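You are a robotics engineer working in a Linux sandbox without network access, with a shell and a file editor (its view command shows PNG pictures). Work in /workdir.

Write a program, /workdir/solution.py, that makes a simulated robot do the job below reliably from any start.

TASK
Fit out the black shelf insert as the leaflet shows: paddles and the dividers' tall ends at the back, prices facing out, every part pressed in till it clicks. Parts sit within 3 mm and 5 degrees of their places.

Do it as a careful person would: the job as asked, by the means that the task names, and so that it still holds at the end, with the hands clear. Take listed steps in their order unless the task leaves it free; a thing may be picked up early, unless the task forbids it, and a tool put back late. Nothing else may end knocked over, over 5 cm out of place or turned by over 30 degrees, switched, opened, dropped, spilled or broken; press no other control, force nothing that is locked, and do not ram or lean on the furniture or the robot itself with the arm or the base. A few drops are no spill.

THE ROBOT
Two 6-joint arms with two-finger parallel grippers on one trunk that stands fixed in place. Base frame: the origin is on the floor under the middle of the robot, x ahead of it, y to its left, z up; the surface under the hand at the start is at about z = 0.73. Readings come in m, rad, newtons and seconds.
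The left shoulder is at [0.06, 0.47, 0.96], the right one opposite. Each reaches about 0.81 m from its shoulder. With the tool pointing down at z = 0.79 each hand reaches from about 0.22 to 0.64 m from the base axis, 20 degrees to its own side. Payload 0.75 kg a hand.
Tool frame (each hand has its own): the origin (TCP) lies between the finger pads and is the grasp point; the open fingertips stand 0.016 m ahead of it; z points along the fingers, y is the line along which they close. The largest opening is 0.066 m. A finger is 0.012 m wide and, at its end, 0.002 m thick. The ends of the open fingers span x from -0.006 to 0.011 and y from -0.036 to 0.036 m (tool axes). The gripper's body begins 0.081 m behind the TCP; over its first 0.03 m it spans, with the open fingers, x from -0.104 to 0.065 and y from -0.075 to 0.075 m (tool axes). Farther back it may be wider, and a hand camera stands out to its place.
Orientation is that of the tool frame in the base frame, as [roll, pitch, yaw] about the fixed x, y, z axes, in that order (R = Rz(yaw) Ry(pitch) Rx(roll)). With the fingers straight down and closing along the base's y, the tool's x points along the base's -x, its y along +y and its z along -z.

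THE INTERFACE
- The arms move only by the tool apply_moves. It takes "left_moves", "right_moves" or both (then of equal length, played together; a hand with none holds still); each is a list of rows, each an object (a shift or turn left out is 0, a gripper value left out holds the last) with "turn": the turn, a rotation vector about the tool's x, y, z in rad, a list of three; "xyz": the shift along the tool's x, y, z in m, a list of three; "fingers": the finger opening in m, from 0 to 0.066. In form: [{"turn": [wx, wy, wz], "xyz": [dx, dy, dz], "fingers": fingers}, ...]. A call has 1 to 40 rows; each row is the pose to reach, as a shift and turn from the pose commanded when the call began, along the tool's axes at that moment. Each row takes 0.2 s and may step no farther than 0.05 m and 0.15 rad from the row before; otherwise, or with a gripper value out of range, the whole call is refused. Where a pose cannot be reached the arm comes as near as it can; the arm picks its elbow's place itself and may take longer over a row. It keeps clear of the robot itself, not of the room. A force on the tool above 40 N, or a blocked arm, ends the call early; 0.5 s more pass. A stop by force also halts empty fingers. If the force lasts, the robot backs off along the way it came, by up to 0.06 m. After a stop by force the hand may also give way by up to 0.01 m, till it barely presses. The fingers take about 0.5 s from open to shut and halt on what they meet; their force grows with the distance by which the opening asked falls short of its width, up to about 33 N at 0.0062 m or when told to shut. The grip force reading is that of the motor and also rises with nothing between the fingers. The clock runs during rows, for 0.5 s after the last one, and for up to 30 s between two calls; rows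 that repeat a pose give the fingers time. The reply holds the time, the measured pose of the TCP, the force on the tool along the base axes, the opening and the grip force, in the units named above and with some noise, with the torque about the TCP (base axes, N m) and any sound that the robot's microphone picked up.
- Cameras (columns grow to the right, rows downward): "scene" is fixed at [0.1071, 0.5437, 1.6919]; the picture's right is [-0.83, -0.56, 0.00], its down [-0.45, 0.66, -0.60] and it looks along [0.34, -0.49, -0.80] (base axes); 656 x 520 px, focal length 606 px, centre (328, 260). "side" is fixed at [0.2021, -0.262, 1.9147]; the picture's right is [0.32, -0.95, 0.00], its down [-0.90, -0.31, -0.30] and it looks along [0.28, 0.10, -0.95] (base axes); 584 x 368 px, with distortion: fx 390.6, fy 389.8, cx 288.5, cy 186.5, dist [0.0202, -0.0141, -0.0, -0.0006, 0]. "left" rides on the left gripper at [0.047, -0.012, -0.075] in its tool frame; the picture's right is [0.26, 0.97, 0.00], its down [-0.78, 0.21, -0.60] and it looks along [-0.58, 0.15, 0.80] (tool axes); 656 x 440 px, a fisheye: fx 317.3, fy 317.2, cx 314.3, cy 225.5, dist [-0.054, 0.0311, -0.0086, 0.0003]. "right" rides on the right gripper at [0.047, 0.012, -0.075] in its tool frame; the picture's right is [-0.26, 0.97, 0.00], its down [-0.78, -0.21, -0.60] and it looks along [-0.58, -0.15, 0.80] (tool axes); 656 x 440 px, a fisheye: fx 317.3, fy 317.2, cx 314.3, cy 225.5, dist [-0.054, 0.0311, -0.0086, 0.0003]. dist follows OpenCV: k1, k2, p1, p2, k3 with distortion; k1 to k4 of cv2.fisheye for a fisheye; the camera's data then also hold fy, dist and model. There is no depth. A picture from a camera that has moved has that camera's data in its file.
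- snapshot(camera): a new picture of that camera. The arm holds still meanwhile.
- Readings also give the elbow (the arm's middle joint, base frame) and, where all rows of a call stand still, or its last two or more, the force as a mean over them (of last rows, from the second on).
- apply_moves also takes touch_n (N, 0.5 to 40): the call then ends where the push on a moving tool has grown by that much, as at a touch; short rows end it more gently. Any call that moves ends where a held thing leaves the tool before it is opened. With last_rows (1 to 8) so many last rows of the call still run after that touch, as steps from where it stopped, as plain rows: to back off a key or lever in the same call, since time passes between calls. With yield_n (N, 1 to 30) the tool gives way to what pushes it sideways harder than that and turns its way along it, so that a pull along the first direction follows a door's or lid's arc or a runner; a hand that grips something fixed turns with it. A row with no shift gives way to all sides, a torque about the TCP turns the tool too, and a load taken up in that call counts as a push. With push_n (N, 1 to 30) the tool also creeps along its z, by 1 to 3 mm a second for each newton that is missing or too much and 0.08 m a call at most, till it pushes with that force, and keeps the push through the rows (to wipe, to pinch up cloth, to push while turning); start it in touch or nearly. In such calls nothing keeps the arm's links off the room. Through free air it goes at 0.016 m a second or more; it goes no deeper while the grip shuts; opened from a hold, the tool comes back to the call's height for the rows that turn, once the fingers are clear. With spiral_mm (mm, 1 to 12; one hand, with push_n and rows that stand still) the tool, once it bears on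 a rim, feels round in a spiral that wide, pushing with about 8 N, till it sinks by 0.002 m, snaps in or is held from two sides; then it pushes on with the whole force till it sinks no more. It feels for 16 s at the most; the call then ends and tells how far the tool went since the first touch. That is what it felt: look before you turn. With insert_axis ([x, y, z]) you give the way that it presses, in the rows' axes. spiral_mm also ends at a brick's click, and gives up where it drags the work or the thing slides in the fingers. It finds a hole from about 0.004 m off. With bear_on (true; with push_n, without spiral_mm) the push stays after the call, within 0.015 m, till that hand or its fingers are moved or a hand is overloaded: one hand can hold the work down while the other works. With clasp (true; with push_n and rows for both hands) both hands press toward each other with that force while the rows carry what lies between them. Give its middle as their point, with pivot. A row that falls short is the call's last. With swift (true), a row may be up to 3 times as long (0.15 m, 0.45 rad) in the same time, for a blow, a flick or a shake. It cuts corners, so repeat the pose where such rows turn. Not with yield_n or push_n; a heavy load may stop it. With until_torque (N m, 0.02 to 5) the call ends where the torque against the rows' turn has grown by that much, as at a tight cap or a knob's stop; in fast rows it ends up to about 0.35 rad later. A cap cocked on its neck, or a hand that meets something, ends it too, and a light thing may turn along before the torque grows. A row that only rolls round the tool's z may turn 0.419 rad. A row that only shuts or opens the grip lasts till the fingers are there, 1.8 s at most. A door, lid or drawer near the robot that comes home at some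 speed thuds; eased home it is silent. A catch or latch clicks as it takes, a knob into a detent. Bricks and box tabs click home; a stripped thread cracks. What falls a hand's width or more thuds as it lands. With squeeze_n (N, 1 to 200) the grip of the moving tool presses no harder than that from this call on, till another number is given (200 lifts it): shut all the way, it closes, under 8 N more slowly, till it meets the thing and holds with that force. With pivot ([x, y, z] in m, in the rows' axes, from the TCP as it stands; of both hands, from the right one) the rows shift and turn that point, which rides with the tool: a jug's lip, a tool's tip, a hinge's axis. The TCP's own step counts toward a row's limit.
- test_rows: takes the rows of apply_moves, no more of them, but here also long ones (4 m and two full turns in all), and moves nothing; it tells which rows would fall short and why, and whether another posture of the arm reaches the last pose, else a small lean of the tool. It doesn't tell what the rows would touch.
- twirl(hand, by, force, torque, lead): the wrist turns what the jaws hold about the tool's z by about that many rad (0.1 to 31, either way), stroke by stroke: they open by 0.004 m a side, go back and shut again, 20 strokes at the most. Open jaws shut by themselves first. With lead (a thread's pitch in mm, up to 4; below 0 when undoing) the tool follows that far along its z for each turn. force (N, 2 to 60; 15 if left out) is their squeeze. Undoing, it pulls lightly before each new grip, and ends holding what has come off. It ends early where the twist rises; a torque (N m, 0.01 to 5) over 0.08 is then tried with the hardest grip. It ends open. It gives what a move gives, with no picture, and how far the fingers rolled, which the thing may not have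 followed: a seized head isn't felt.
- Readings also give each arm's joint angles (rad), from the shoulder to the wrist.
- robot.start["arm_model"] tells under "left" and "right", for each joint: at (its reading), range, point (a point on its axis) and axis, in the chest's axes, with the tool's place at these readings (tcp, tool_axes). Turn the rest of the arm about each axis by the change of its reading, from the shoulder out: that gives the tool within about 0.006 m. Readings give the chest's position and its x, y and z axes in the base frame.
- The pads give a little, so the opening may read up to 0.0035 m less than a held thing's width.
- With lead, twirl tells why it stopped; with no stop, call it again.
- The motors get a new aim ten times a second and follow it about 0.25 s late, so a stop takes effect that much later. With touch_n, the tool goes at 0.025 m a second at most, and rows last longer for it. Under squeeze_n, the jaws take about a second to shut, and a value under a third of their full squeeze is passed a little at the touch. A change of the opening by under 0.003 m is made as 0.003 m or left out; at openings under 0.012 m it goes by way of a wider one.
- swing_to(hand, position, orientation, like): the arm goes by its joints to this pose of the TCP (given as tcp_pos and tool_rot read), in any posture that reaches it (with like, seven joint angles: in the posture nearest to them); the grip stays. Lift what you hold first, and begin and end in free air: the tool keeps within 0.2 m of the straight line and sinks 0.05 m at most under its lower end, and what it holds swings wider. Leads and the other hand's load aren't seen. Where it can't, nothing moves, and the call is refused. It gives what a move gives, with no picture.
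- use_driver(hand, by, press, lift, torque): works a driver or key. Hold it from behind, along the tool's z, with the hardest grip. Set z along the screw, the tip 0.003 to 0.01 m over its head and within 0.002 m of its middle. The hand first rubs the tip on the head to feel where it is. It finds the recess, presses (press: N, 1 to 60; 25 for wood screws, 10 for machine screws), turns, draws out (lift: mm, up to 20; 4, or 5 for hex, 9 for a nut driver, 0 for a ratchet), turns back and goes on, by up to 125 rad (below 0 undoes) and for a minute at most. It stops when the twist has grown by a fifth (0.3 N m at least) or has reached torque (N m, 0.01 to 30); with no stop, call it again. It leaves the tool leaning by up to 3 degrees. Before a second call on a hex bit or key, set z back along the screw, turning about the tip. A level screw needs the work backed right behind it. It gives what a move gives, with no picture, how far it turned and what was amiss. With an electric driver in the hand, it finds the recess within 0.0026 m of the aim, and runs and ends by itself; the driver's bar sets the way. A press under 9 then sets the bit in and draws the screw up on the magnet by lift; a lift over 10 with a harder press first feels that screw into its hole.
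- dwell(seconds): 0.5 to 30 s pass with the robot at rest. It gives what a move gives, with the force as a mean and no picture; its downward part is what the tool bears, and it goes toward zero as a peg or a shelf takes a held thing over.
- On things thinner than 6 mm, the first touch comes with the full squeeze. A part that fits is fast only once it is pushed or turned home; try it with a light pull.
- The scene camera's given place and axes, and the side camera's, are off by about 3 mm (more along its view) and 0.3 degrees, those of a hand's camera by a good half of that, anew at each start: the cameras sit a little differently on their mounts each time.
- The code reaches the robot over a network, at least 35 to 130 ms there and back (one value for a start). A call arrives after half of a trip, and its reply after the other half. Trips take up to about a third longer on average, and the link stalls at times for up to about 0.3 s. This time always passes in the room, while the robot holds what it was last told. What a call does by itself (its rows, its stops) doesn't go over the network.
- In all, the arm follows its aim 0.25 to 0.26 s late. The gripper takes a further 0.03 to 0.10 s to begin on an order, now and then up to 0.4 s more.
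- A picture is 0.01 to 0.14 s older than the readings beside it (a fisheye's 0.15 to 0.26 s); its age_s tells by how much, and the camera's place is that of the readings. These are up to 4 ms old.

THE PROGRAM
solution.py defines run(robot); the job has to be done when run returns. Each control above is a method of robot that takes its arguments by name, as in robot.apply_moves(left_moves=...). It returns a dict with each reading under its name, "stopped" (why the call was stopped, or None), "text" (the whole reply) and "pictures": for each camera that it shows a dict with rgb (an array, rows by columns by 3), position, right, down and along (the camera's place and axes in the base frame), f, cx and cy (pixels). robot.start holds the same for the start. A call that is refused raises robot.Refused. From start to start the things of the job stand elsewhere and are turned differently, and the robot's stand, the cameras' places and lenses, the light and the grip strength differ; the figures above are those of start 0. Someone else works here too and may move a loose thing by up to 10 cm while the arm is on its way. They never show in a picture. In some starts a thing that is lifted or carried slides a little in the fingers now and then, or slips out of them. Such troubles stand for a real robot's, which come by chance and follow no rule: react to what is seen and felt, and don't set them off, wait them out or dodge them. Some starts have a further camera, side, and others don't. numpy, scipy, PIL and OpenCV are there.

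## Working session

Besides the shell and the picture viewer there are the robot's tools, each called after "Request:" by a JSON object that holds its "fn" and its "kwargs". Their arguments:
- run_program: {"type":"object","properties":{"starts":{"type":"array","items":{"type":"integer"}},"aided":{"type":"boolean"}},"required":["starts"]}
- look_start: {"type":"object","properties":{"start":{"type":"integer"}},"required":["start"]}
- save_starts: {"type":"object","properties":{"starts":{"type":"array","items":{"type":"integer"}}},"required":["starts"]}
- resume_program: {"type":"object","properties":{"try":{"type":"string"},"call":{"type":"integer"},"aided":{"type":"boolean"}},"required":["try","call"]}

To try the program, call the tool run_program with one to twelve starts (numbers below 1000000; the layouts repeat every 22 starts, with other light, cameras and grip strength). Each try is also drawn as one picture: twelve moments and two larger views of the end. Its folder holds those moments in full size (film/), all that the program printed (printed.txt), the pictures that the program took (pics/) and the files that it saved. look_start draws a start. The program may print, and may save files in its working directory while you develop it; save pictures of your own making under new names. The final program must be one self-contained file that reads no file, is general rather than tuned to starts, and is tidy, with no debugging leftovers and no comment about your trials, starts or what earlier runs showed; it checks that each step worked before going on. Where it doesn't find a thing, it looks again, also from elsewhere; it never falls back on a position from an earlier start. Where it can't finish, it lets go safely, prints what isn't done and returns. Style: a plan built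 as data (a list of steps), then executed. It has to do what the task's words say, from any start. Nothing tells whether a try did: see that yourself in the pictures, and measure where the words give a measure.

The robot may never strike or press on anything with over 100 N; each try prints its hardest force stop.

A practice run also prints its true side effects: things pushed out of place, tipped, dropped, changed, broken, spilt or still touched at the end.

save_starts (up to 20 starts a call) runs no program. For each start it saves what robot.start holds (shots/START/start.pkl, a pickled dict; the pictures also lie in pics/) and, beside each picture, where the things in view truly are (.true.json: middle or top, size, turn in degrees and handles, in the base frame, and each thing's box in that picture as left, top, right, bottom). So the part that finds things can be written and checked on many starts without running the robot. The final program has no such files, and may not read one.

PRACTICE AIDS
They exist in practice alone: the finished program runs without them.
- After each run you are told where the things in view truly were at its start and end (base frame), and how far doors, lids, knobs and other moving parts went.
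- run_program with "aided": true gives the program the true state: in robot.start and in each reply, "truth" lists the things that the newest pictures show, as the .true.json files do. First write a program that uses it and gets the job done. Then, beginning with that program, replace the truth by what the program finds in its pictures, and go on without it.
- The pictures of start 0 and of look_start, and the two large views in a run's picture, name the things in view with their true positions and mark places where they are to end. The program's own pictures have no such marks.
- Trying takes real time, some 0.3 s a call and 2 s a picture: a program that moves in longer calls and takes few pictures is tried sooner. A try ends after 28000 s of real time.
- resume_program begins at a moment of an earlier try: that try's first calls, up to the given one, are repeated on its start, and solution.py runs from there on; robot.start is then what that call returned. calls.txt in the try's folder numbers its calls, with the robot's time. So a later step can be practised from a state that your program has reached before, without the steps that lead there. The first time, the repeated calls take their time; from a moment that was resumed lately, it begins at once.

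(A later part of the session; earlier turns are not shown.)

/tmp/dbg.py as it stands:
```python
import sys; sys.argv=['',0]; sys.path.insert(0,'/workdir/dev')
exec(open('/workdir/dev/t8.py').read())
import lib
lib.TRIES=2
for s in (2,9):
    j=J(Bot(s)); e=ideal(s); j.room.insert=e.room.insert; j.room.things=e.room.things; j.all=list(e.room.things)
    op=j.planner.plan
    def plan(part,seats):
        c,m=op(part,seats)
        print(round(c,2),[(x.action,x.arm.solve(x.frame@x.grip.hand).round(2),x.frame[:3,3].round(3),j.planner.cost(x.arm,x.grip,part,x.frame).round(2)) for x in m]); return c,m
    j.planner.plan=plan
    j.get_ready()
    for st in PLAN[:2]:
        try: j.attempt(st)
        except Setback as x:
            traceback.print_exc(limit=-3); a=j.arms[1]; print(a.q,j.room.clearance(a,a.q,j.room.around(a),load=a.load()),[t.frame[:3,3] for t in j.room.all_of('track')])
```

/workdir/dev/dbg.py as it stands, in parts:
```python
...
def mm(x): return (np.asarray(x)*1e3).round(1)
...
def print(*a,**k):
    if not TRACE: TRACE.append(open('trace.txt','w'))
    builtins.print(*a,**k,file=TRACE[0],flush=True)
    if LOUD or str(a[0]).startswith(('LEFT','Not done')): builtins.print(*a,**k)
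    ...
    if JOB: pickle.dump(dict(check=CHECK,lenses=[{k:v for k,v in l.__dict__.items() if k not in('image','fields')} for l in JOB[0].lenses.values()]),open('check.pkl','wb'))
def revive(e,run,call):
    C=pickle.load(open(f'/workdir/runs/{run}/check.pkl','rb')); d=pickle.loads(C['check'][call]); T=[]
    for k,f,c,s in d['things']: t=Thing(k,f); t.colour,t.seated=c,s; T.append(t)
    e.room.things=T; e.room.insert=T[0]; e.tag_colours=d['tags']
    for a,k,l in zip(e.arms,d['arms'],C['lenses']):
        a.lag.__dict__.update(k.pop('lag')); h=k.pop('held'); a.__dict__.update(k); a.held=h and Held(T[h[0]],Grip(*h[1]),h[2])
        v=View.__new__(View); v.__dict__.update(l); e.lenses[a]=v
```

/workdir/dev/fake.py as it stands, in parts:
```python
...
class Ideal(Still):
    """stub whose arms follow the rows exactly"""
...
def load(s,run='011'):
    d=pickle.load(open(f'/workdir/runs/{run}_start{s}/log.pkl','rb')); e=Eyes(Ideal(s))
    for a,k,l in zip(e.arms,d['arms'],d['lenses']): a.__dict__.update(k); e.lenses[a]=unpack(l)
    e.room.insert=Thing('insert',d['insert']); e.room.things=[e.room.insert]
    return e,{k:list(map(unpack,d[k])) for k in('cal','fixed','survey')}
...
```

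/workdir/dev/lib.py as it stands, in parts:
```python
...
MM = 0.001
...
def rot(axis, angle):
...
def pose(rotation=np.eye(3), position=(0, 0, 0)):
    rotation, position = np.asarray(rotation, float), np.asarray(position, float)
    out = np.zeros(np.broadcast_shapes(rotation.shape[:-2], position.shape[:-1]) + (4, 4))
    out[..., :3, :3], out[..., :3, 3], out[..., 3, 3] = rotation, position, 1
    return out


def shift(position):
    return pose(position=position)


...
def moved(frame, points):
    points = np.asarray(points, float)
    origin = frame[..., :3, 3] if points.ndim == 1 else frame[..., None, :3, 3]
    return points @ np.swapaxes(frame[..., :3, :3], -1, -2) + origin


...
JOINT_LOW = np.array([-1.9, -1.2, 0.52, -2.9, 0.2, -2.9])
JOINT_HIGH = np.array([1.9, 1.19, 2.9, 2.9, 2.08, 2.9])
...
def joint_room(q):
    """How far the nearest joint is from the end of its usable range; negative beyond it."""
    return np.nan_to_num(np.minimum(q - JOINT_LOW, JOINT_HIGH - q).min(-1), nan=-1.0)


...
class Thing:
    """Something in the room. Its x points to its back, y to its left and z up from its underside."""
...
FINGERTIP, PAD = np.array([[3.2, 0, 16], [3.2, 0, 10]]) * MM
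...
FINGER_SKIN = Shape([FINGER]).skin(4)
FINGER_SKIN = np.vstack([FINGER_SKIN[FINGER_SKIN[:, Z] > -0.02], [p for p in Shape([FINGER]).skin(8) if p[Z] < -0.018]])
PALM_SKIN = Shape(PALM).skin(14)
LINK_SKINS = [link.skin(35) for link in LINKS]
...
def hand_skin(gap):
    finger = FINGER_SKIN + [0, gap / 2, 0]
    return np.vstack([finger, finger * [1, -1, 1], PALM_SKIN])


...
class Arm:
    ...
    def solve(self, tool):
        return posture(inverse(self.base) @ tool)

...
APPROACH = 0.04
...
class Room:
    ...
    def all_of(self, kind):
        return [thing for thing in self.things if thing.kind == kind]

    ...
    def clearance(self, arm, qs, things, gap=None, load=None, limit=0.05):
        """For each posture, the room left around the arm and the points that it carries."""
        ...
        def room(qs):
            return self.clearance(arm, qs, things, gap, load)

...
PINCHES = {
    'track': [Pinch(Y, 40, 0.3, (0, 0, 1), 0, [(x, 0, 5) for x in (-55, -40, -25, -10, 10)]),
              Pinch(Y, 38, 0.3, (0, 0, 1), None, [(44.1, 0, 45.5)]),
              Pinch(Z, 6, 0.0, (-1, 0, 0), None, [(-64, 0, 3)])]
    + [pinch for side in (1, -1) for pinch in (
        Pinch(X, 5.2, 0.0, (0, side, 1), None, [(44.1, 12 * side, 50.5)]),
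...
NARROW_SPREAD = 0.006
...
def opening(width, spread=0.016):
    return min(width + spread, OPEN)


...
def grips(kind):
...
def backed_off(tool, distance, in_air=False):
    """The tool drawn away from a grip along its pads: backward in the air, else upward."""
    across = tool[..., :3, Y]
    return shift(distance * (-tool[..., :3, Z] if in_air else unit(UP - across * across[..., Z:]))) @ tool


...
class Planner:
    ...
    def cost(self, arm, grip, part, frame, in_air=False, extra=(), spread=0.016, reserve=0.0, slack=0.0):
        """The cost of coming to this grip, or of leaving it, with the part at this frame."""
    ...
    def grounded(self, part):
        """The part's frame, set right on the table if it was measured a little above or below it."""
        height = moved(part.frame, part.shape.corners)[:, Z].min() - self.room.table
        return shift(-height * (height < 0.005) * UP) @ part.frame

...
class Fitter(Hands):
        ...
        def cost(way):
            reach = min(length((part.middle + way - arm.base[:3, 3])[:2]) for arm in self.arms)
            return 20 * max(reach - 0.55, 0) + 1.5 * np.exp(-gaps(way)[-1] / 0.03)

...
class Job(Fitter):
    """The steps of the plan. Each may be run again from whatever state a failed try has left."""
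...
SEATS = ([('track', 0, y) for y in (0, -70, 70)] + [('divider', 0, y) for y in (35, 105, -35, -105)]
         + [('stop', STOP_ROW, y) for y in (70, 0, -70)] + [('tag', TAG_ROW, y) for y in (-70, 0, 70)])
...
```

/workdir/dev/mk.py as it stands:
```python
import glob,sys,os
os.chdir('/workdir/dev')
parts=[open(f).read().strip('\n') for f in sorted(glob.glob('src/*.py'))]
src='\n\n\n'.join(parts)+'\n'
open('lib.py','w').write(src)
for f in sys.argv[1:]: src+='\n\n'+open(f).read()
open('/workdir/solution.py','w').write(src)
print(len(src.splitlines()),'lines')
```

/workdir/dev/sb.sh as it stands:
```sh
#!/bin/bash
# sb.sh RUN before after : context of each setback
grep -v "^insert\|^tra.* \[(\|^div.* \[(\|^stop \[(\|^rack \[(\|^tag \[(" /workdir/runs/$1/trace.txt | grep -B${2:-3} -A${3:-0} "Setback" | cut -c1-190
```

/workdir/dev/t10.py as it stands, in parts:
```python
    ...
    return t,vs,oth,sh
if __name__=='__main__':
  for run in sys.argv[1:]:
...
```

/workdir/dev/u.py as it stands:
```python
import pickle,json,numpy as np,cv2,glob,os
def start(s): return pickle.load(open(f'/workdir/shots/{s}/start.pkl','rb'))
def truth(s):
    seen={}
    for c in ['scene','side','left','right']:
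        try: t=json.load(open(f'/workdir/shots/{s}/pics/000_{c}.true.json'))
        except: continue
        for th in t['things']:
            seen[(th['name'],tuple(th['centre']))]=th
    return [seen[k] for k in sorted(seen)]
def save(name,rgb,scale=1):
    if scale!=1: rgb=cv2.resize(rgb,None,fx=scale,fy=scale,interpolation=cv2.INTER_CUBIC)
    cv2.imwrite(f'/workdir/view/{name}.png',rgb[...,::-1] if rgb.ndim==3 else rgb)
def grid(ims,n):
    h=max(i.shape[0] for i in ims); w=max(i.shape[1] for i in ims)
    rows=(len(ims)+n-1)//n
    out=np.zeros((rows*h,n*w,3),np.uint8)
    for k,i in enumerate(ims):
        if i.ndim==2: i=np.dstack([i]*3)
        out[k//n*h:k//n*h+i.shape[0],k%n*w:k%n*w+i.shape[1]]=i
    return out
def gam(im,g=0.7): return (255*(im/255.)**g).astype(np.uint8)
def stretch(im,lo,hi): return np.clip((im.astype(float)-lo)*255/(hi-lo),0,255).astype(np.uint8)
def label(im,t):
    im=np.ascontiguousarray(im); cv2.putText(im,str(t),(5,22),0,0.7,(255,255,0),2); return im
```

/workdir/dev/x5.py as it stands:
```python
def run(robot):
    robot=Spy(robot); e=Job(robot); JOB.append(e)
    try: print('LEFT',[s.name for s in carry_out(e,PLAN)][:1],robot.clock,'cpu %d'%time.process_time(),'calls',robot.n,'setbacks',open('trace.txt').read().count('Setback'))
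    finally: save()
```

```bash
cd /workdir; ls runs | grep 017; ls -la runs/017_start34 runs/017_start22 2>/dev/null | head -30; tail -5 runs/017_start34/printed.txt; tail -5 runs/017_start34/trace.txt | cut -c1-200; dmesg 2>/dev/null | tail -5; cat /sys/fs/cgroup/memory.max /sys/fs/cgroup/memory.events /sys/fs/cgroup/memory.peak 2>/dev/null; df -h /workdir /tmp; du -sh runs
```

```text
017_start22
017_start24
017_start25
017_start26
017_start28
017_start29
017_start31
017_start34
runs/017_start22:
total 132
drwxr-xr-x  4 agent agent   4096 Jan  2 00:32 .
drwxr-xr-x 33 agent agent   4096 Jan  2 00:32 ..
drwxr-xr-x  2 agent agent   4096 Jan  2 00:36 .link
drwxr-xr-x  2 agent agent   4096 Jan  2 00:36 pics
-rw-r--r--  1 agent agent      0 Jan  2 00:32 printed.txt
-rw-r--r--  1 agent agent 113874 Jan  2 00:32 solution.py
-rw-r--r--  1 agent agent   2091 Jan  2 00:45 trace.txt

runs/017_start34:
total 1188
drwxr-xr-x  4 agent agent    4096 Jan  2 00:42 .
drwxr-xr-x 33 agent agent    4096 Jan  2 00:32 ..
-rw-r--r--  1 agent agent    2678 Jan  1  1970 calls.txt
drwxr-xr-x  2 agent agent    4096 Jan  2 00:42 film
-rw-r--r--  1 agent agent 1073566 Jan  1  1970 film.png
drwxr-xr-x  2 agent agent    4096 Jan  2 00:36 pics
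-rw-r--r--  1 agent agent       0 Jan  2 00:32 printed.txt
-rw-r--r--  1 agent agent  113874 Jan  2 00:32 solution.py
-rw-r--r--  1 agent agent    1114 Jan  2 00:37 trace.txt
       [ 0.   ,  0.   ,  0.   ,  1.   ]]))
insert 0.79; insert 0.69; insert 0.72; insert 0.75; insert 0.65; insert 0.64; insert 0.75; insert 0.64; insert 0.69; insert 0.74; insert 0.74; insert 0.66; insert 0.68; insert 0.64; insert 0.69; inser
leaflet (np.float64(0.8713114811699435), 1445) [-0.001 -0.009  0.02   0.728 -0.061  0.73 ]
rack [(0.52, 0.76, True), (0.49, 0.72, False), (0.39, 0.63, False), (0.4, 0.57, False), (0.38, 0.57, False), (0.39, 0.55, False), (0.36, 0.43, False), (0.36, 0.43, False)]
track [(0.56, 0.85, True), (0.48, 0.87, True), (0.45, 0.84, True), (0.37, 0.58, False), (0.39, 0.54, False), (0.34, 0.58, False), (0.35, 0.56, False), (0.33, 0.51, False), (0.36, 0.47, False), (0.31, 
Filesystem      Size  Used Avail Use% Mounted on
/dev/vda        252G  4.0G   78G   5% /
/dev/vda        252G  4.0G   78G   5% /
2.3G	runs
```

```bash
cd /workdir; cut -c1-220 runs/017_start28/trace.txt | tail -70; dev/sb.sh 017_start24 4 2
```

```text
(np.float32(1.5506233), array([[ 1.   ,  0.   ,  0.   ,  0.589],
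       [ 0.   ,  1.   ,  0.   , -0.018],
       [ 0.   ,  0.   ,  1.   ,  0.752],
       [ 0.   ,  0.   ,  0.   ,  1.   ]]))
insert 0.75; insert 0.72; insert 0.76; insert 0.77; insert 0.64; insert 0.69; insert 0.74; insert 0.67; insert 0.77; insert 0.8; insert 0.75; insert 0.71; insert 0.7; insert 0.71; insert 0.73; insert 0.75; [0.4 0.2 0.4 0
leaflet (np.float64(0.8497185208762446), 1479) [ 0.001 -0.009 -0.056  0.728 -0.03   0.73 ]
rack [(0.5, 0.73, True), (0.49, 0.73, False), (0.37, 0.6, False), (0.37, 0.56, False), (0.37, 0.55, False), (0.34, 0.58, False), (0.34, 0.43, False), (0.35, 0.41, False)]
track [(0.54, 0.88, True), (0.53, 0.81, True), (0.47, 0.83, True), (0.41, 0.61, False), (0.38, 0.6, False), (0.34, 0.62, False), (0.38, 0.58, False), (0.35, 0.59, False), (0.38, 0.54, False), (0.35, 0.51, False), (0.34, 
divider [(0.53, 0.83, True), (0.39, 0.85, True), (0.41, 0.81, True), (0.32, 0.82, True), (0.45, 0.65, False), (0.4, 0.64, False), (0.39, 0.64, False), (0.3, 0.63, False), (0.33, 0.59, False), (0.35, 0.56, False), (0.35, 
stop [(0.34, 0.67, True), (0.26, 0.64, True), (0.28, 0.57, True), (0.21, 0.6, False), (0.22, 0.55, False), (0.17, 0.47, False), (0.2, 0.33, False), (0.2, 0.32, False), (0.22, 0.29, False), (0.17, 0.34, False), (0.17, 0.3
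  #0 stock lea(0.804,-0.034,0.862 t0) rac(0.435,0.271,0.738 t0) redtag(0.409,0.187,0.756 t0) greentag(0.435,0.271,0.756 t0) yellowtag(0.460,0.356,0.756 t0) tra(0.576,-0.308,0.748 t90) tra(0.417,-0.295,0.748 t91) tra(0.60
redness [ 1.03  0.32 -0.8 ]
== track 0 inf DRAG call 126 t 401.8 cpu 105
 drag r gap 0.0 F [14.3  6.8  4.7] err [2.7 8.5 9. ] [-14.6  16.7  -5.6]
Setback: the track is not where it was
track [(0.51, 0.82, True), (0.31, 0.77, False), (0.31, 0.54, False), (0.33, 0.52, False), (0.32, 0.46, False), (0.29, 0.47, False), (0.34, 0.39, False), (0.33, 0.39, False), (0.27, 0.42, False), (0.26, 0.41, False), (0.3
  #1 stock lea(0.804,-0.034,0.862 t0) rac(0.435,0.271,0.738 t0) redtag(0.409,0.187,0.756 t0) greentag(0.435,0.271,0.756 t0) yellowtag(0.460,0.356,0.756 t0) tra(0.417,-0.295,0.748 t91) tra(0.601,-0.213,0.748 t91) div(0.59
== track 0 inf DRAG call 147 t 471.5 cpu 117
 drag r gap 0.0 F [1.1 3.3 6.1] err [5.1 4.5 8.9] [ -2.2 -29.3  -2.2]
Setback: the track is not where it was
track [(0.51, 0.87, True), (0.33, 0.58, False), (0.21, 0.7, False), (0.31, 0.59, False), (0.31, 0.57, False), (0.31, 0.43, False), (0.27, 0.42, False), (0.28, 0.41, False), (0.29, 0.4, False), (0.25, 0.43, False), (0.24,
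  #2 stock lea(0.804,-0.034,0.862 t0) rac(0.435,0.271,0.738 t0) redtag(0.409,0.187,0.756 t0) greentag(0.435,0.271,0.756 t0) yellowtag(0.460,0.356,0.756 t0) tra(0.601,-0.213,0.748 t91) div(0.593,0.393,0.734 t97) div(0.608
== track 0 inf DRAG call 168 t 541.4 cpu 129
 drag r gap 0.0 F [7.7 5.1 3.2] err [4.1 3.9 9. ] [-26.5   2.7   2.6]
Setback: the track is not where it was
track [(0.55, 0.87, True), (0.5, 0.82, False), (0.37, 0.64, False), (0.38, 0.58, False), (0.36, 0.49, False), (0.33, 0.46, False), (0.3, 0.43, False), (0.21, 0.22, False), (0.24, 0.2, False)]
  #3 stock lea(0.804,-0.034,0.862 t0) rac(0.435,0.271,0.738 t0) redtag(0.409,0.187,0.756 t0) greentag(0.435,0.271,0.756 t0) yellowtag(0.460,0.356,0.756 t0) div(0.593,0.393,0.734 t97) div(0.608,0.203,0.735 t97) div(0.593,
== track 0 inf DRAG call 186 t 599.3 cpu 137
 drag r gap 0.0 F [7.8 3.6 4.3] err [4.4 5.3 9.7] [-15.9  15.2  -4.4]
Setback: the track is not where it was
track [(0.58, 0.85, True), (0.55, 0.75, False), (0.37, 0.55, False), (0.36, 0.53, False), (0.34, 0.44, False), (0.33, 0.38, False), (0.23, 0.2, False)]
  #4 stock lea(0.804,-0.034,0.862 t0) rac(0.435,0.271,0.738 t0) redtag(0.409,0.187,0.756 t0) greentag(0.434,0.271,0.757 t0) yellowtag(0.460,0.356,0.756 t1) div(0.593,0.393,0.734 t97) div(0.611,0.205,0.733 t97) div(0.592,
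== track 0 inf DRAG call 251 t 795.6 cpu 165
 drag r gap 0.0 F [3.2 3.1 9.4] err [6.  3.8 9.1] [ -0.5 -32.   -4.3]
Setback: the track is not where it was
track [(0.53, 0.83, True), (0.35, 0.6, False), (0.34, 0.58, False), (0.35, 0.56, False), (0.3, 0.51, False), (0.32, 0.48, False), (0.31, 0.49, False), (0.32, 0.41, False), (0.28, 0.43, False), (0.27, 0.44, False), (0.25,
  #5 stock lea(0.804,-0.034,0.862 t0) rac(0.435,0.271,0.738 t0) redtag(0.409,0.187,0.756 t0) greentag(0.434,0.271,0.757 t0) yellowtag(0.460,0.356,0.756 t1) div(0.593,0.393,0.734 t97) div(0.611,0.205,0.733 t97) div(0.592,
== track 0 inf DRAG call 273 t 885.3 cpu 177
Setback: the track lies out of reach
== track 0 inf DRAG call 273 t 885.3 cpu 184
Setback: the track lies out of reach
== track 0 inf DRAG call 273 t 885.3 cpu 190
Setback: the track lies out of reach
== track 0 inf DRAG call 273 t 885.3 cpu 196
Setback: the track lies out of reach
== track 0 inf DRAG call 273 t 885.3 cpu 203
Setback: the track lies out of reach
== track 0 inf DRAG call 273 t 885.3 cpu 209
Setback: the track lies out of reach
== track 0 inf DRAG call 273 t 885.3 cpu 216
Setback: the track lies out of reach
== track 0 inf DRAG call 273 t 885.3 cpu 222
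Setback: the track lies out of reach
== track 0 inf DRAG call 273 t 885.3 cpu 229
Setback: the track lies out of reach
== track 0 inf DRAG call 273 t 885.3 cpu 235
Setback: the track lies out of reach
== track 0 inf DRAG call 273 t 885.3 cpu 242
Setback: the track lies out of reach
LEFT ['fit the track 0 mm left of the middle'] 885.3 cpu 247 calls 273 setbacks 16
  #73 refit divider [5.1 0.1 1.  0.7 1.5 0.5] [0.67 0.82]
 close l gap 19.5 F [-8.   1.  -1.4] err [ 0.3  1.1 -0.2] [ 0.5 -0.4 -0.6]
 shut l gap 2.9 F [13.4 -1.5 -0.6] err [ 1.2  1.  -0.1] [-3.5  2.5 -0.8]
   > 442 apply_moves ['stopped in row 6 (left hand): the held thing left the tool; the commanded pose is now the measured one'] []
Setback: the left arm was stopped: stopped in row 6 (left hand): the held thing left the tool; the commanded pose is now the measured one
  #74 stock lea(0.800,-0.017,0.862 t0) rac(0.425,0.322,0.737 t0) redtag(0.435,0.235,0.755 t0) greentag(0.425,0.322,0.755 t0) yellowtag(0.414,0.410,0.755 t0) sto(0.509,-0.366,0.734 t97) sto(0
== divider -105 3.7 L4^R4. call 464 t 1323.0 cpu 255
--
 press 14 r gap 0.0 F [ 4.4  3.3 14.9] ('pos', array([490.8, -18.4, 818. ]))
  #104 seat stop [ 3.5 -3.2  5.1  0.1  0.1  0.1] [0.69]
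== stop -70 inf DRAG call 598 t 1682.4 cpu 299
 drag r gap 0.0 F [-3.  -0.2  5.1] err [ 5.   2.1 11.1] [24.   1.8 -3.7]
Setback: the stop is not where it was
  #105 stock lea(0.800,-0.017,0.862 t0) rac(0.425,0.322,0.737 t0) redtag(0.435,0.235,0.755 t0) greentag(0.425,0.322,0.755 t0) yellowtag(0.414,0.410,0.755 t0) sto(0.618,-0.225,0.735 t97)
== stop -70 4.3 R9_R58. call 621 t 1758.5 cpu 307
```

```bash
cd /workdir/dev; export OMP_NUM_THREADS=1; cat > t14.py <<'E'
from fake import *
import sys,resource
exec(open('dbg.py').read().split('LOG=[]')[0]); src=open('dbg.py').read(); exec(src[src.index('def revive'):])
def job(run,call=None):
    C=pickle.load(open(f'/workdir/runs/{run}/check.pkl','rb'))['check']
    e=Job(Ideal(1)); revive(e,run,call or min(C)); return e
def seats(e,kind,x,y): return [e.room.insert.frame @ pose(rot(Z, t), [x * MM, y * MM, 0]) for t in ((0,np.pi) if kind=='stop' else (0,))]
if __name__=='__main__':
    e=job('017_start28'); P=e.planner; print(e.room.insert.frame, [(a.offset,a.base[:3,3]) for a in e.arms])
    holds=list(itertools.product(e.room.arms, grips('track')))
    for part in e.room.all_of('track'):
        fr=P.grounded(part); print(part.middle, fr[:3,:3].round(2).tolist())
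        first=np.array([P.cost(a,g,part,fr) for a,g in holds]); print('first',np.isfinite(first).sum(),first.min())
        for y in (0,-70,70):
            last=np.array([P.cost(a,g,part,seats(e,'track',0,y)[0],spread=NARROW_SPREAD,reserve=.05) for a,g in holds]); print(y,'last',np.isfinite(last).sum(),last.min(),[(holds[i][0].name[0],round(holds[i][1].width*1e3),round(last[i],1)) for i in np.argsort(last)[:6]])
        t=time.time(); print(P.plan(part,seats(e,'track',0,0))[0],time.time()-t, resource.getrusage(0).ru_maxrss/1e3)
E
python3 t14.py
```

```text
[[ 1.    -0.01   0.     0.594]
 [ 0.01   1.     0.    -0.012]
 [ 0.     0.     1.     0.751]
 [ 0.     0.     0.     1.   ]] [(array([-0.006, -0.001, -0.   ,  0.054,  0.001,  0.037]), array([0.06, 0.47, 0.96])), (array([-0.007, -0.001, -0.002,  0.054, -0.046, -0.087]), array([ 0.06, -0.47,  0.96]))]
[ 0.576 -0.308  0.748] [[0.92, 0.01, -0.4], [0.4, -0.01, 0.92], [0.0, -1.0, -0.02]]
first 40 0.0673878969265119
0 last 0 inf [('l', 40, np.float64(inf)), ('l', 40, np.float64(inf)), ('l', 40, np.float64(inf)), ('l', 40, np.float64(inf)), ('l', 40, np.float64(inf)), ('l', 40, np.float64(inf))]
-70 last 26 0.37887176685067264 [('r', 38, np.float64(0.4)), ('r', 38, np.float64(0.4)), ('r', 38, np.float64(0.5)), ('r', 38, np.float64(0.5)), ('r', 40, np.float64(0.9)), ('r', 40, np.float64(0.9))]
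70 last 16 0.9858483033962787 [('l', 40, np.float64(1.0)), ('l', 40, np.float64(1.0)), ('l', 40, np.float64(1.1)), ('l', 40, np.float64(1.1)), ('l', 40, np.float64(1.1)), ('l', 40, np.float64(1.1))]
inf 0.35568737983703613 110.044
[ 0.417 -0.295  0.748] [[0.84, 0.02, -0.54], [0.54, -0.02, 0.84], [0.0, -1.0, -0.02]]
first 48 0.06536298552019956
0 last 0 inf [('l', 40, np.float64(inf)), ('l', 40, np.float64(inf)), ('l', 40, np.float64(inf)), ('l', 40, np.float64(inf)), ('l', 40, np.float64(inf)), ('l', 40, np.float64(inf))]
-70 last 26 0.37887176685067264 [('r', 38, np.float64(0.4)), ('r', 38, np.float64(0.4)), ('r', 38, np.float64(0.5)), ('r', 38, np.float64(0.5)), ('r', 40, np.float64(0.9)), ('r', 40, np.float64(0.9))]
70 last 16 0.9858483033962787 [('l', 40, np.float64(1.0)), ('l', 40, np.float64(1.0)), ('l', 40, np.float64(1.1)), ('l', 40, np.float64(1.1)), ('l', 40, np.float64(1.1)), ('l', 40, np.float64(1.1))]
inf 0.3891420364379883 110.044
[ 0.601 -0.213  0.748] [[-0.74, 0.02, -0.67], [0.67, 0.02, -0.74], [-0.0, -1.0, -0.02]]
first 22 0.06976153862479148
0 last 0 inf [('l', 40, np.float64(inf)), ('l', 40, np.float64(inf)), ('l', 40, np.float64(inf)), ('l', 40, np.float64(inf)), ('l', 40, np.float64(inf)), ('l', 40, np.float64(inf))]
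-70 last 26 0.37887176685067264 [('r', 38, np.float64(0.4)), ('r', 38, np.float64(0.4)), ('r', 38, np.float64(0.5)), ('r', 38, np.float64(0.5)), ('r', 40, np.float64(0.9)), ('r', 40, np.float64(0.9))]
70 last 16 0.9858483033962787 [('l', 40, np.float64(1.0)), ('l', 40, np.float64(1.0)), ('l', 40, np.float64(1.1)), ('l', 40, np.float64(1.1)), ('l', 40, np.float64(1.1)), ('l', 40, np.float64(1.1))]
inf 0.32436108589172363 110.172
```

```bash
cd /workdir/dev; export OMP_NUM_THREADS=1; cat > t15.py <<'E'
from t14 import *
import lib
print({k:[np.round(j['range'],2).tolist() for j in v['joints']] if 'joints' in v else list(v) for k,v in u.start(1)['arm_model'].items()})
lib.JOINT_LOW[2]=0.3
for dx,dy in((.59,-.02),(.594,-.012),(.60,-.012),(.60,-.03)):
    e=job('017_start28'); P=e.planner; room=e.room; room.insert.frame=shift([dx,dy,.751]); room.things=[room.insert,Thing('leaflet',shift([.728,-.02,.73]))]
    print(dx,dy)
    for kind,x,y in SEATS:
        holds=list(itertools.product(e.room.arms, grips(kind))); part=Thing(kind,np.eye(4)); out=[]
        for S in seats(e,kind,x,y):
          for a,g in holds:
            c=P.cost(a,g,part,S,spread=NARROW_SPREAD)
            if np.isfinite(c):
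                q=a.solve(np.array([S@g.hand,backed_off(S@g.hand,APPROACH)])); out.append((a.name[0],round(g.width*1e3),q[:,2].min(),q[0,1],q[0,4],c))
        best={}
        for o in out:
            if o[:2] not in best or o[2]>best[o[:2]][2]: best[o[:2]]=o
        print(' ',kind,y,' | '.join('%s%d q3 %.2f q2 %.2f q5 %.2f c%.1f'%o for o in best.values()))
        room.things.append(Thing(kind,S))
E
python3 t15.py | cut -c1-200
```

```text
{'left': ['at', 'range', 'point', 'axis', 'slides', 'tcp', 'tool_axes'], 'right': ['at', 'range', 'point', 'axis', 'slides', 'tcp', 'tool_axes']}
0.59 -0.02
  track 0 r40 q3 0.90 q2 1.11 q5 0.81 c1.4
  track -70 r40 q3 1.31 q2 0.92 q5 0.63 c0.9 | r38 q3 1.06 q2 1.05 q5 0.66 c0.4
  track 70 l40 q3 1.10 q2 1.01 q5 0.72 c1.0 | l38 q3 0.80 q2 1.17 q5 0.74 c1.3
  divider 35 l4 q3 1.11 q2 1.13 q5 0.95 c0.8 | r4 q3 0.89 q2 1.18 q5 0.91 c1.5
  divider 105 l4 q3 1.47 q2 0.97 q5 0.93 c0.2
  divider -35 r4 q3 1.33 q2 1.03 q5 0.94 c0.3
  divider -105 r4 q3 1.64 q2 0.91 q5 0.94 c0.2
  stop 70 l4 q3 1.42 q2 0.90 q5 0.90 c0.6 | l58 q3 1.42 q2 0.97 q5 0.93 c0.3 | r4 q3 1.01 q2 1.04 q5 0.78 c0.5
  stop 0 l4 q3 1.16 q2 0.97 q5 0.78 c1.0 | l58 q3 1.01 q2 1.15 q5 0.98 c1.5 | r4 q3 1.31 q2 0.91 q5 0.80 c0.8 | r58 q3 1.26 q2 1.04 q5 0.95 c0.8
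  stop -70 r4 q3 1.51 q2 0.86 q5 0.94 c0.6 | r58 q3 1.60 q2 0.90 q5 0.92 c0.6
  tag -70 r7 q3 1.65 q2 0.82 q5 0.91 c0.4 | r58 q3 1.68 q2 0.88 q5 0.97 c0.3
  tag 0 l7 q3 1.03 q2 0.95 q5 0.85 c0.9 | l58 q3 1.11 q2 1.11 q5 1.02 c1.1 | r7 q3 1.22 q2 0.85 q5 0.79 c0.9 | r58 q3 1.35 q2 1.01 q5 0.99 c0.7
  tag 70 l7 q3 1.55 q2 0.85 q5 0.86 c0.4 | l58 q3 1.50 q2 0.94 q5 0.98 c0.6 | r7 q3 0.85 q2 1.04 q5 0.91 c1.0 | r58 q3 0.88 q2 1.18 q5 1.01 c2.0
0.594 -0.012
  track 0 r40 q3 0.81 q2 1.15 q5 0.84 c1.7
  track -70 r40 q3 1.25 q2 0.94 q5 0.65 c0.9 | r38 q3 0.99 q2 1.08 q5 0.67 c0.5
  track 70 l40 q3 1.13 q2 1.00 q5 0.71 c1.0 | l38 q3 0.83 q2 1.15 q5 0.72 c1.1
  divider 35 l4 q3 1.14 q2 1.11 q5 0.94 c0.7
  divider 105 l4 q3 1.49 q2 0.96 q5 0.93 c0.2
  divider -35 r4 q3 1.28 q2 1.06 q5 0.93 c0.4
  divider -105 r4 q3 1.59 q2 0.93 q5 0.93 c0.2
  stop 70 l4 q3 1.42 q2 0.90 q5 0.91 c0.6 | l58 q3 1.45 q2 0.96 q5 0.93 c0.3 | r4 q3 0.94 q2 1.07 q5 0.79 c0.6
  stop 0 l4 q3 1.17 q2 0.97 q5 0.79 c0.9 | l58 q3 1.05 q2 1.13 q5 0.97 c1.2 | r4 q3 1.26 q2 0.93 q5 0.80 c0.8 | r58 q3 1.21 q2 1.07 q5 0.95 c0.8
  stop -70 l4 q3 0.65 q2 1.18 q5 0.89 c1.8 | r4 q3 1.48 q2 0.88 q5 0.93 c0.6 | r58 q3 1.56 q2 0.92 q5 0.92 c0.6
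  tag -70 r7 q3 1.61 q2 0.83 q5 0.90 c0.4 | r58 q3 1.64 q2 0.89 q5 0.97 c0.3
  tag 0 l7 q3 1.05 q2 0.94 q5 0.85 c0.9 | l58 q3 1.15 q2 1.09 q5 1.01 c0.9 | r7 q3 1.17 q2 0.88 q5 0.81 c0.9 | r58 q3 1.30 q2 1.03 q5 0.99 c0.7
  tag 70 l7 q3 1.56 q2 0.85 q5 0.88 c0.4 | l58 q3 1.53 q2 0.93 q5 0.97 c0.6 | r7 q3 0.75 q2 1.08 q5 0.95 c1.2
0.6 -0.012
  track 0 r40 q3 0.77 q2 1.17 q5 0.85 c2.0
  track -70 r40 q3 1.23 q2 0.96 q5 0.65 c0.9 | r38 q3 0.95 q2 1.10 q5 0.67 c0.6
  track 70 l40 q3 1.10 q2 1.01 q5 0.71 c1.0 | l38 q3 0.78 q2 1.18 q5 0.72 c1.4
  divider 35 l4 q3 1.12 q2 1.12 q5 0.93 c0.7
  divider 105 l4 q3 1.47 q2 0.97 q5 0.92 c0.2
  divider -35 r4 q3 1.26 q2 1.06 q5 0.92 c0.4
  divider -105 r4 q3 1.57 q2 0.93 q5 0.92 c0.2
  stop 70 l4 q3 1.39 q2 0.91 q5 0.92 c0.6 | l58 q3 1.43 q2 0.97 q5 0.92 c0.3 | r4 q3 0.90 q2 1.09 q5 0.81 c0.7
  stop 0 l4 q3 1.14 q2 0.99 q5 0.81 c1.0 | l58 q3 1.03 q2 1.14 q5 0.96 c1.3 | r4 q3 1.23 q2 0.94 q5 0.82 c0.8 | r58 q3 1.19 q2 1.08 q5 0.94 c0.9
  stop -70 r4 q3 1.45 q2 0.89 q5 0.94 c0.6 | r58 q3 1.54 q2 0.93 q5 0.91 c0.6
  tag -70 r7 q3 1.58 q2 0.84 q5 0.91 c0.4 | r58 q3 1.62 q2 0.90 q5 0.96 c0.3
  tag 0 l7 q3 1.01 q2 0.95 q5 0.87 c0.9 | l58 q3 1.14 q2 1.10 q5 1.00 c1.0 | r7 q3 1.13 q2 0.90 q5 0.83 c0.9 | r58 q3 1.28 q2 1.04 q5 0.99 c0.8
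  tag 70 l7 q3 1.53 q2 0.86 q5 0.88 c0.4 | l58 q3 1.52 q2 0.94 q5 0.96 c0.6 | r7 q3 0.70 q2 1.11 q5 0.98 c1.3
0.6 -0.03
  track 0 r40 q3 0.92 q2 1.10 q5 0.79 c1.3
  track -70 r40 q3 1.31 q2 0.92 q5 0.61 c0.9 | r38 q3 1.06 q2 1.05 q5 0.64 c0.4
  track 70 l40 q3 0.99 q2 1.07 q5 0.76 c1.1
  divider 35 l4 q3 1.00 q2 1.17 q5 0.94 c1.4 | r4 q3 0.92 q2 1.17 q5 0.89 c1.3
  divider 105 l4 q3 1.39 q2 1.00 q5 0.92 c0.3
  divider -35 r4 q3 1.35 q2 1.03 q5 0.92 c0.3
  divider -105 r4 q3 1.64 q2 0.91 q5 0.92 c0.2
  stop 70 l4 q3 1.34 q2 0.93 q5 0.90 c0.6 | l58 q3 1.34 q2 1.01 q5 0.93 c0.3 | r4 q3 1.00 q2 1.04 q5 0.80 c0.5 | r58 q3 0.80 q2 1.19 q5 0.97 c1.8
  stop 0 l4 q3 1.06 q2 1.02 q5 0.80 c1.0 | l58 q3 0.89 q2 1.14 q5 0.94 c1.5 | r4 q3 1.29 q2 0.92 q5 0.83 c0.8 | r58 q3 1.29 q2 1.03 q5 0.93 c0.7
  stop -70 r4 q3 1.48 q2 0.87 q5 0.96 c0.6 | r58 q3 1.62 q2 0.90 q5 0.91 c0.6
  tag -70 r7 q3 1.62 q2 0.83 q5 0.93 c0.4 | r58 q3 1.70 q2 0.87 q5 0.96 c0.3
  tag 0 l7 q3 0.91 q2 1.01 q5 0.90 c1.0 | l58 q3 1.01 q2 1.16 q5 1.02 c1.5 | r7 q3 1.21 q2 0.86 q5 0.81 c0.9 | r58 q3 1.38 q2 1.00 q5 0.98 c0.7
  tag 70 l7 q3 1.48 q2 0.88 q5 0.86 c0.4 | l58 q3 1.43 q2 0.97 q5 0.97 c0.6 | r7 q3 0.84 q2 1.04 q5 0.92 c1.0 | r58 q3 0.92 q2 1.16 q5 0.98 c1.6
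```

```bash
cd /workdir/dev; export OMP_NUM_THREADS=1; cat > t15.py <<'E'
from t14 import *
import lib
print(np.round(u.start(1)['arm_model']['right']['range'],3).tolist(), u.start(1)['arm_model']['right']['at'])
lib.JOINT_HIGH[1]=1.3
lib.PINCHES['track'][0]=lib.PINCHES['track'][0]._replace(points=[(x,0,5) for x in(-68,-62,-55,-50,-47,-44,-40,-32,-25)])
e=job('017_start28'); P=e.planner; room=e.room; room.things=[room.insert]
a=e.arms[1]; S=seats(e,'track',0,0)[0]; part=Thing('track',np.eye(4)); out=[]
for g in grips('track'):
    q=a.solve(S@g.hand)
    if joint_room(q)>0:
        c=room.clearance(a,q,room.things,opening(g.width,NARROW_SPREAD))[0]
        out.append((q[1],g.width,mm(moved(g.hand,PAD)),round(np.degrees(np.arccos(-g.hand[2,2]))),np.sign(g.hand[2,0]),mm(c),round(g.cost,2)))
for o in sorted(out,key=lambda o:o[0])[:40]: print(*o)
E
python3 t15.py | cut -c1-200
```

```text
[[-3.054, 3.054], [-1.815, 1.222], [0.0, 0.0], [0.035, 3.107], [-3.054, 3.054], [-1.833, 2.199], [-3.054, 3.054]] [1.07268, 0.43092, 0.0, 0.92799, 0.0014, 1.79559, 1.06919]
1.0696399403240493 0.04 [-68.    0.   10.3] 45 -1.0 -2.2 1.35
1.0741986102698127 0.04 [-68.    0.   10.2] 53 -1.0 -2.3 1.3
1.0813149320223987 0.04 [-68.   0.  10.] 38 1.0 -2.2 1.22
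1.0842564525541223 0.04 [-62.    0.   10.3] 45 -1.0 -2.2 1.3
1.0867991720718235 0.04 [-62.    0.   10.2] 53 -1.0 -2.2 1.25
1.0875606784613818 0.04 [-68.    0.   10.1] 38 -1.0 -2.2 1.26
1.0982522582505778 0.04 [-62.   0.  10.] 38 1.0 -2.2 1.17
1.1022789525417278 0.04 [-55.    0.   10.2] 53 -1.0 -2.0 1.19
1.102336189287577 0.04 [-55.    0.   10.3] 45 -1.0 -2.2 1.23
1.1054263905487591 0.04 [-62.    0.   10.1] 38 -1.0 -2.2 1.21
1.1139029676028167 0.04 [-50.    0.   10.2] 53 -1.0 -1.8 1.15
1.1160189959561821 0.04 [-50.    0.   10.3] 45 -1.0 -1.6 1.19
1.1194439016804558 0.04 [-55.   0.  10.] 38 1.0 -2.2 1.12
1.1211252217847703 0.04 [-47.    0.   10.2] 53 -1.0 -1.5 1.12
1.1211587639151213 0.04 [-68.    0.    9.7] 30 1.0 -2.2 1.12
1.124573730690906 0.04 [-47.    0.   10.3] 45 -1.0 -1.2 1.16
1.1279030188465198 0.04 [-55.    0.   10.1] 38 -1.0 -2.2 1.15
1.1285468387204598 0.04 [-44.    0.   10.2] 53 -1.0 -0.9 1.1
1.1334122964360391 0.04 [-44.    0.   10.3] 45 -1.0 -0.3 1.14
1.1355428892825326 0.04 [-68.    0.    9.8] 30 -1.0 -2.2 1.15
1.1356968530765483 0.04 [-50.   0.  10.] 38 1.0 -2.0 1.08
1.1387742941015517 0.04 [-40.    0.   10.2] 53 -1.0 -0.1 1.06
1.1434837599593384 0.04 [-62.    0.    9.7] 30 1.0 -2.2 1.08
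1.1452556970925776 0.04 [-50.    0.   10.1] 38 -1.0 -2.0 1.11
1.145680751257698 0.04 [-40.    0.   10.3] 45 -1.0 0.5 1.1
1.1459702651690278 0.04 [-47.   0.  10.] 38 1.0 -1.2 1.05
1.1562858717943865 0.04 [-47.    0.   10.1] 38 -1.0 -1.4 1.09
1.1566882727940828 0.04 [-44.   0.  10.] 38 1.0 -0.5 1.03
1.1599851428167118 0.04 [-62.    0.    9.8] 30 -1.0 -2.2 1.11
1.1605017037656786 0.04 [-32.    0.   10.2] 53 -1.0 -1.1 1.0
1.1678526982932422 0.04 [-44.    0.   10.1] 38 -1.0 0.2 1.06
1.1717663803892808 0.04 [-40.   0.  10.] 38 1.0 0.1 1.0
1.172150721882431 0.04 [-32.    0.   10.3] 45 -1.0 0.5 1.03
1.172538867467344 0.04 [-55.    0.    9.7] 30 1.0 -2.2 1.03
1.1811409961289034 0.04 [-25.    0.   10.2] 53 -1.0 -3.5 0.95
1.1842449408661448 0.04 [-40.    0.   10.1] 38 -1.0 0.5 1.03
1.192456946550426 0.04 [-55.    0.    9.8] 30 -1.0 -2.2 1.06
1.1925395239420573 0.006 [-64.   0.   3.] 90 0.0 -58.0 0.12
1.1936053366718868 0.006 [-55. -10.   3.] 90 0.0 -58.0 0.11
1.1949664584721376 0.006 [-64.   0.   3.] 90 0.0 -58.0 0.12
```

```bash
cd /workdir; grep -rhi "short" runs/*/printed.txt runs/*/trace.txt runs/*/calls.txt 2>/dev/null | cut -c1-300 | sort | uniq -c | sort -rn | head; grep -h "   > " runs/*/trace.txt runs/*/printed.txt | sed 's/^   > [0-9]* //' | sed 's/[0-9.]\+/N/g' | cut -c1-250 | sort | uniq -c | sort -rn | head -20; du -sh runs/017_start24/*; tail -3 runs/017_start2[256]/trace.txt | cut -c1-150
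```

```text
      7 apply_moves [] []
      6 apply_moves ["right joints allow a turn about the tool's z of: [N, -N]"] ["right joints allow a turn about the tool's z of"]
      1 apply_moves ['stops so far: N, the hardest at N N', 'stopped in row N (left hand): the force on the tool passed its limit at N N (the readings are from after the stop); the commanded pose is now the measured one'] ['stops so far']
      1 apply_moves ['stopped in row N (left hand): the held thing left the tool; the commanded pose is now the measured one'] []
      1 apply_moves ['heard: snap'] ['heard']
20K	runs/017_start24/calls.txt
4.0M	runs/017_start24/check.pkl
2.2M	runs/017_start24/film
1.1M	runs/017_start24/film.png
89M	runs/017_start24/log.pkl
92M	runs/017_start24/pics
4.0K	runs/017_start24/printed.txt
112K	runs/017_start24/solution.py
28K	runs/017_start24/trace.txttail: option used in invalid context -- 3
```

```bash
cd /workdir; for s in 22 25 26 29 31 34; do echo == $s; ls -la --time-style=full-iso runs/017_start$s/trace.txt | cut -c25-; tail -n 2 runs/017_start$s/trace.txt | cut -c1-150; ls runs/017_start$s/pics | wc -l; done; ps aux --sort=-rss | head -5 | cut -c1-200; grep -rl "fell short\|falls short\|fall short" runs/*/printed.txt dev/*.txt | head; python3 - <<'E'
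import pickle,glob,re,collections
C=collections.Counter()
for f in ['dev/geo0.pkl','dev/cal1.pkl','dev/cal2.pkl','dev/cal3.pkl']:
    for x in pickle.load(open(f,'rb')):
        r=x[-1] if isinstance(x,tuple) else x
        for rr in (r,r.get('read',{})):
            for l in str(rr.get('text','')).splitlines():
                if not re.match(r'(left_|right_|clock|chest|\w+ joints allow)',l): C[(re.sub(r'[0-9.]+','N',l)[:250],re.sub(r'[0-9.]+','N',str(rr.get('stopped')))[:100])]+=1
for k,v in C.most_common(12): print(v,k)
E
```

```text
== 22
 2091 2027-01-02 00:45:56.941003060 +0000 runs/017_start22/trace.txt
  #0 stock lea(0.772,0.043,0.866 t0) rac(0.437,0.298,0.738 t0) yellowtag(0.464,0.382,0.756 t0) greentag(0.437,0.298,0.757 t0) redtag(0.410,0.214,0.757
redness [ 1.01  0.33 -0.85]
106
== 25
 2074 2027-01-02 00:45:58.429003123 +0000 runs/017_start25/trace.txt
  #0 stock lea(0.785,0.080,0.862 t0) rac(0.428,0.317,0.738 t0) redtag(0.412,0.231,0.756 t0) greentag(0.429,0.317,0.757 t0) yellowtag(0.445,0.403,0.756
redness [ 1.06  0.25 -1.06]
104
== 26
 2078 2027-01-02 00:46:40.829004912 +0000 runs/017_start26/trace.txt
  #0 stock lea(0.802,-0.025,0.862 t0) rac(0.447,0.289,0.738 t0) redtag(0.445,0.201,0.757 t0) greentag(0.446,0.289,0.757 t0) yellowtag(0.447,0.377,0.75
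redness [ 1.05  0.26 -0.98]
104
== 29
 2082 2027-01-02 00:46:17.237003916 +0000 runs/017_start29/trace.txt
  #0 stock lea(0.800,-0.018,0.863 t0) rac(0.416,0.192,0.738 t0) yellowtag(0.429,0.279,0.756 t0) greentag(0.416,0.192,0.756 t0) redtag(0.403,0.105,0.75
redness [ 1.04  0.27 -0.89]
104
== 31
 2079 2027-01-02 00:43:24.488996630 +0000 runs/017_start31/trace.txt
  #0 stock lea(0.800,-0.020,0.861 t0) rac(0.421,0.309,0.737 t0) yellowtag(0.393,0.392,0.756 t0) greentag(0.421,0.309,0.756 t0) redtag(0.450,0.226,0.75
redness [ 1.03  0.31 -0.78]
104
== 34
 1114 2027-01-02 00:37:04.724980612 +0000 runs/017_start34/trace.txt
rack [(0.52, 0.76, True), (0.49, 0.72, False), (0.39, 0.63, False), (0.4, 0.57, False), (0.38, 0.57, False), (0.39, 0.55, False), (0.36, 0.43, False),
track [(0.56, 0.85, True), (0.48, 0.87, True), (0.45, 0.84, True), (0.37, 0.58, False), (0.39, 0.54, False), (0.34, 0.58, False), (0.35, 0.56, False),
104
USER       PID %CPU %MEM    VSZ   RSS TTY      STAT START   TIME COMMAND
root         1  0.3  0.3  66040 13712 ?        S<Ll Jan01   1:09 /process_api --firecracker-init --addr 0.0.0.0:2024 --max-ws-buffer-size 32768 --block-local-connections --log-vsock-port 5002 --contro
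agent    25984  0.0  0.1   7112  4228 ?        R    01:18   0:00 ps aux --sort=-rss
agent      449  0.0  0.0   6312  3580 ?        Ss   Jan01   0:00 bash /dev/fd/3
317 ('taken', 'None')
51 ('stops so far: N, the hardest at N N', 'None')
```

```bash
cd /workdir/dev; export OMP_NUM_THREADS=1; grep -n "\.sight\|\.image\|\.fields\|\.field(" src/*.py | cut -c1-170; python3 -c "
from lib import *
print(len(hand_skin(0)),len(FINGER_SKIN),len(PALM_SKIN),[len(l) for l in LINK_SKINS])"
```

```text
src/d_vision.py:39:        self.image = cv2.GaussianBlur(16 * np.sqrt(self.rgb.astype(np.float32)), (0, 0), 0.7)
src/d_vision.py:40:        self.fields = {}
src/d_vision.py:41:        self.sight = self.sight_past(arms, owner)
src/d_vision.py:88:        shown = sample(self.sight, self.project(points), cv2.INTER_NEAREST) > ranges + 0.002
src/d_vision.py:92:        if blur not in self.fields:
src/d_vision.py:93:            self.fields[blur] = cv2.GaussianBlur(edge_field(self.image) * (self.sight > 0)[..., None], (0, 0), blur)
src/d_vision.py:94:        return self.fields[blur]
src/d_vision.py:122:        profile = sum(sample(self.image, line + side * along) for side in (-1, 0, 1)) / 3
src/d_vision.py:169:        found = sample(view.field(pixels), view.lens(moved(inverse(view.frame) @ frames, edges.points)))
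src/d_vision.py:227:        field = sample(view.field(0.8), edges.pixels + offsets[:, None] * edges.normals)
src/e_find.py:16:    bright = view.rgb[view.sight > 1][::7].astype(np.float32)
src/e_find.py:70:            grey = cv2.GaussianBlur(view.image.min(2), (0, 0), 0.5)
src/e_find.py:74:                weight = (sample(view.sight, pixels, cv2.INTER_NEAREST) > ranges) / (1 + (ranges / view.focal[0] / 0.0013) ** 2)
src/f_room.py:136:        worth = (sample(lens.sight, lens.lens(local), cv2.INTER_NEAREST) > 1) * np.minimum(distance / length(local), 1.1) ** 1.5
src/h_eyes.py:62:                light = sample(view.image, view.project(ground)).max(2)
src/h_eyes.py:233:    image = cv2.GaussianBlur(view.image.mean(2), (0, 0), 1.5)
src/h_eyes.py:234:    slopes = np.dstack([cv2.Sobel(image, cv2.CV_32F, *order) / 8 * (view.sight > 1) for order in ((1, 0), (0, 1))])
1064 325 414 [92, 72]
```

```bash
cd /workdir/dev; python3 mk.py dbg.py x5.py; free -m; rm -rf ../runs/017_start2[2569] ../runs/017_start3[14] ../runs/00[1-9]_start*/pics
```

```text
2195 lines
               total        used        free      shared  buff/cache   available
Mem:            3984         326        3435          13         447        3657
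Swap:              0           0           0
```

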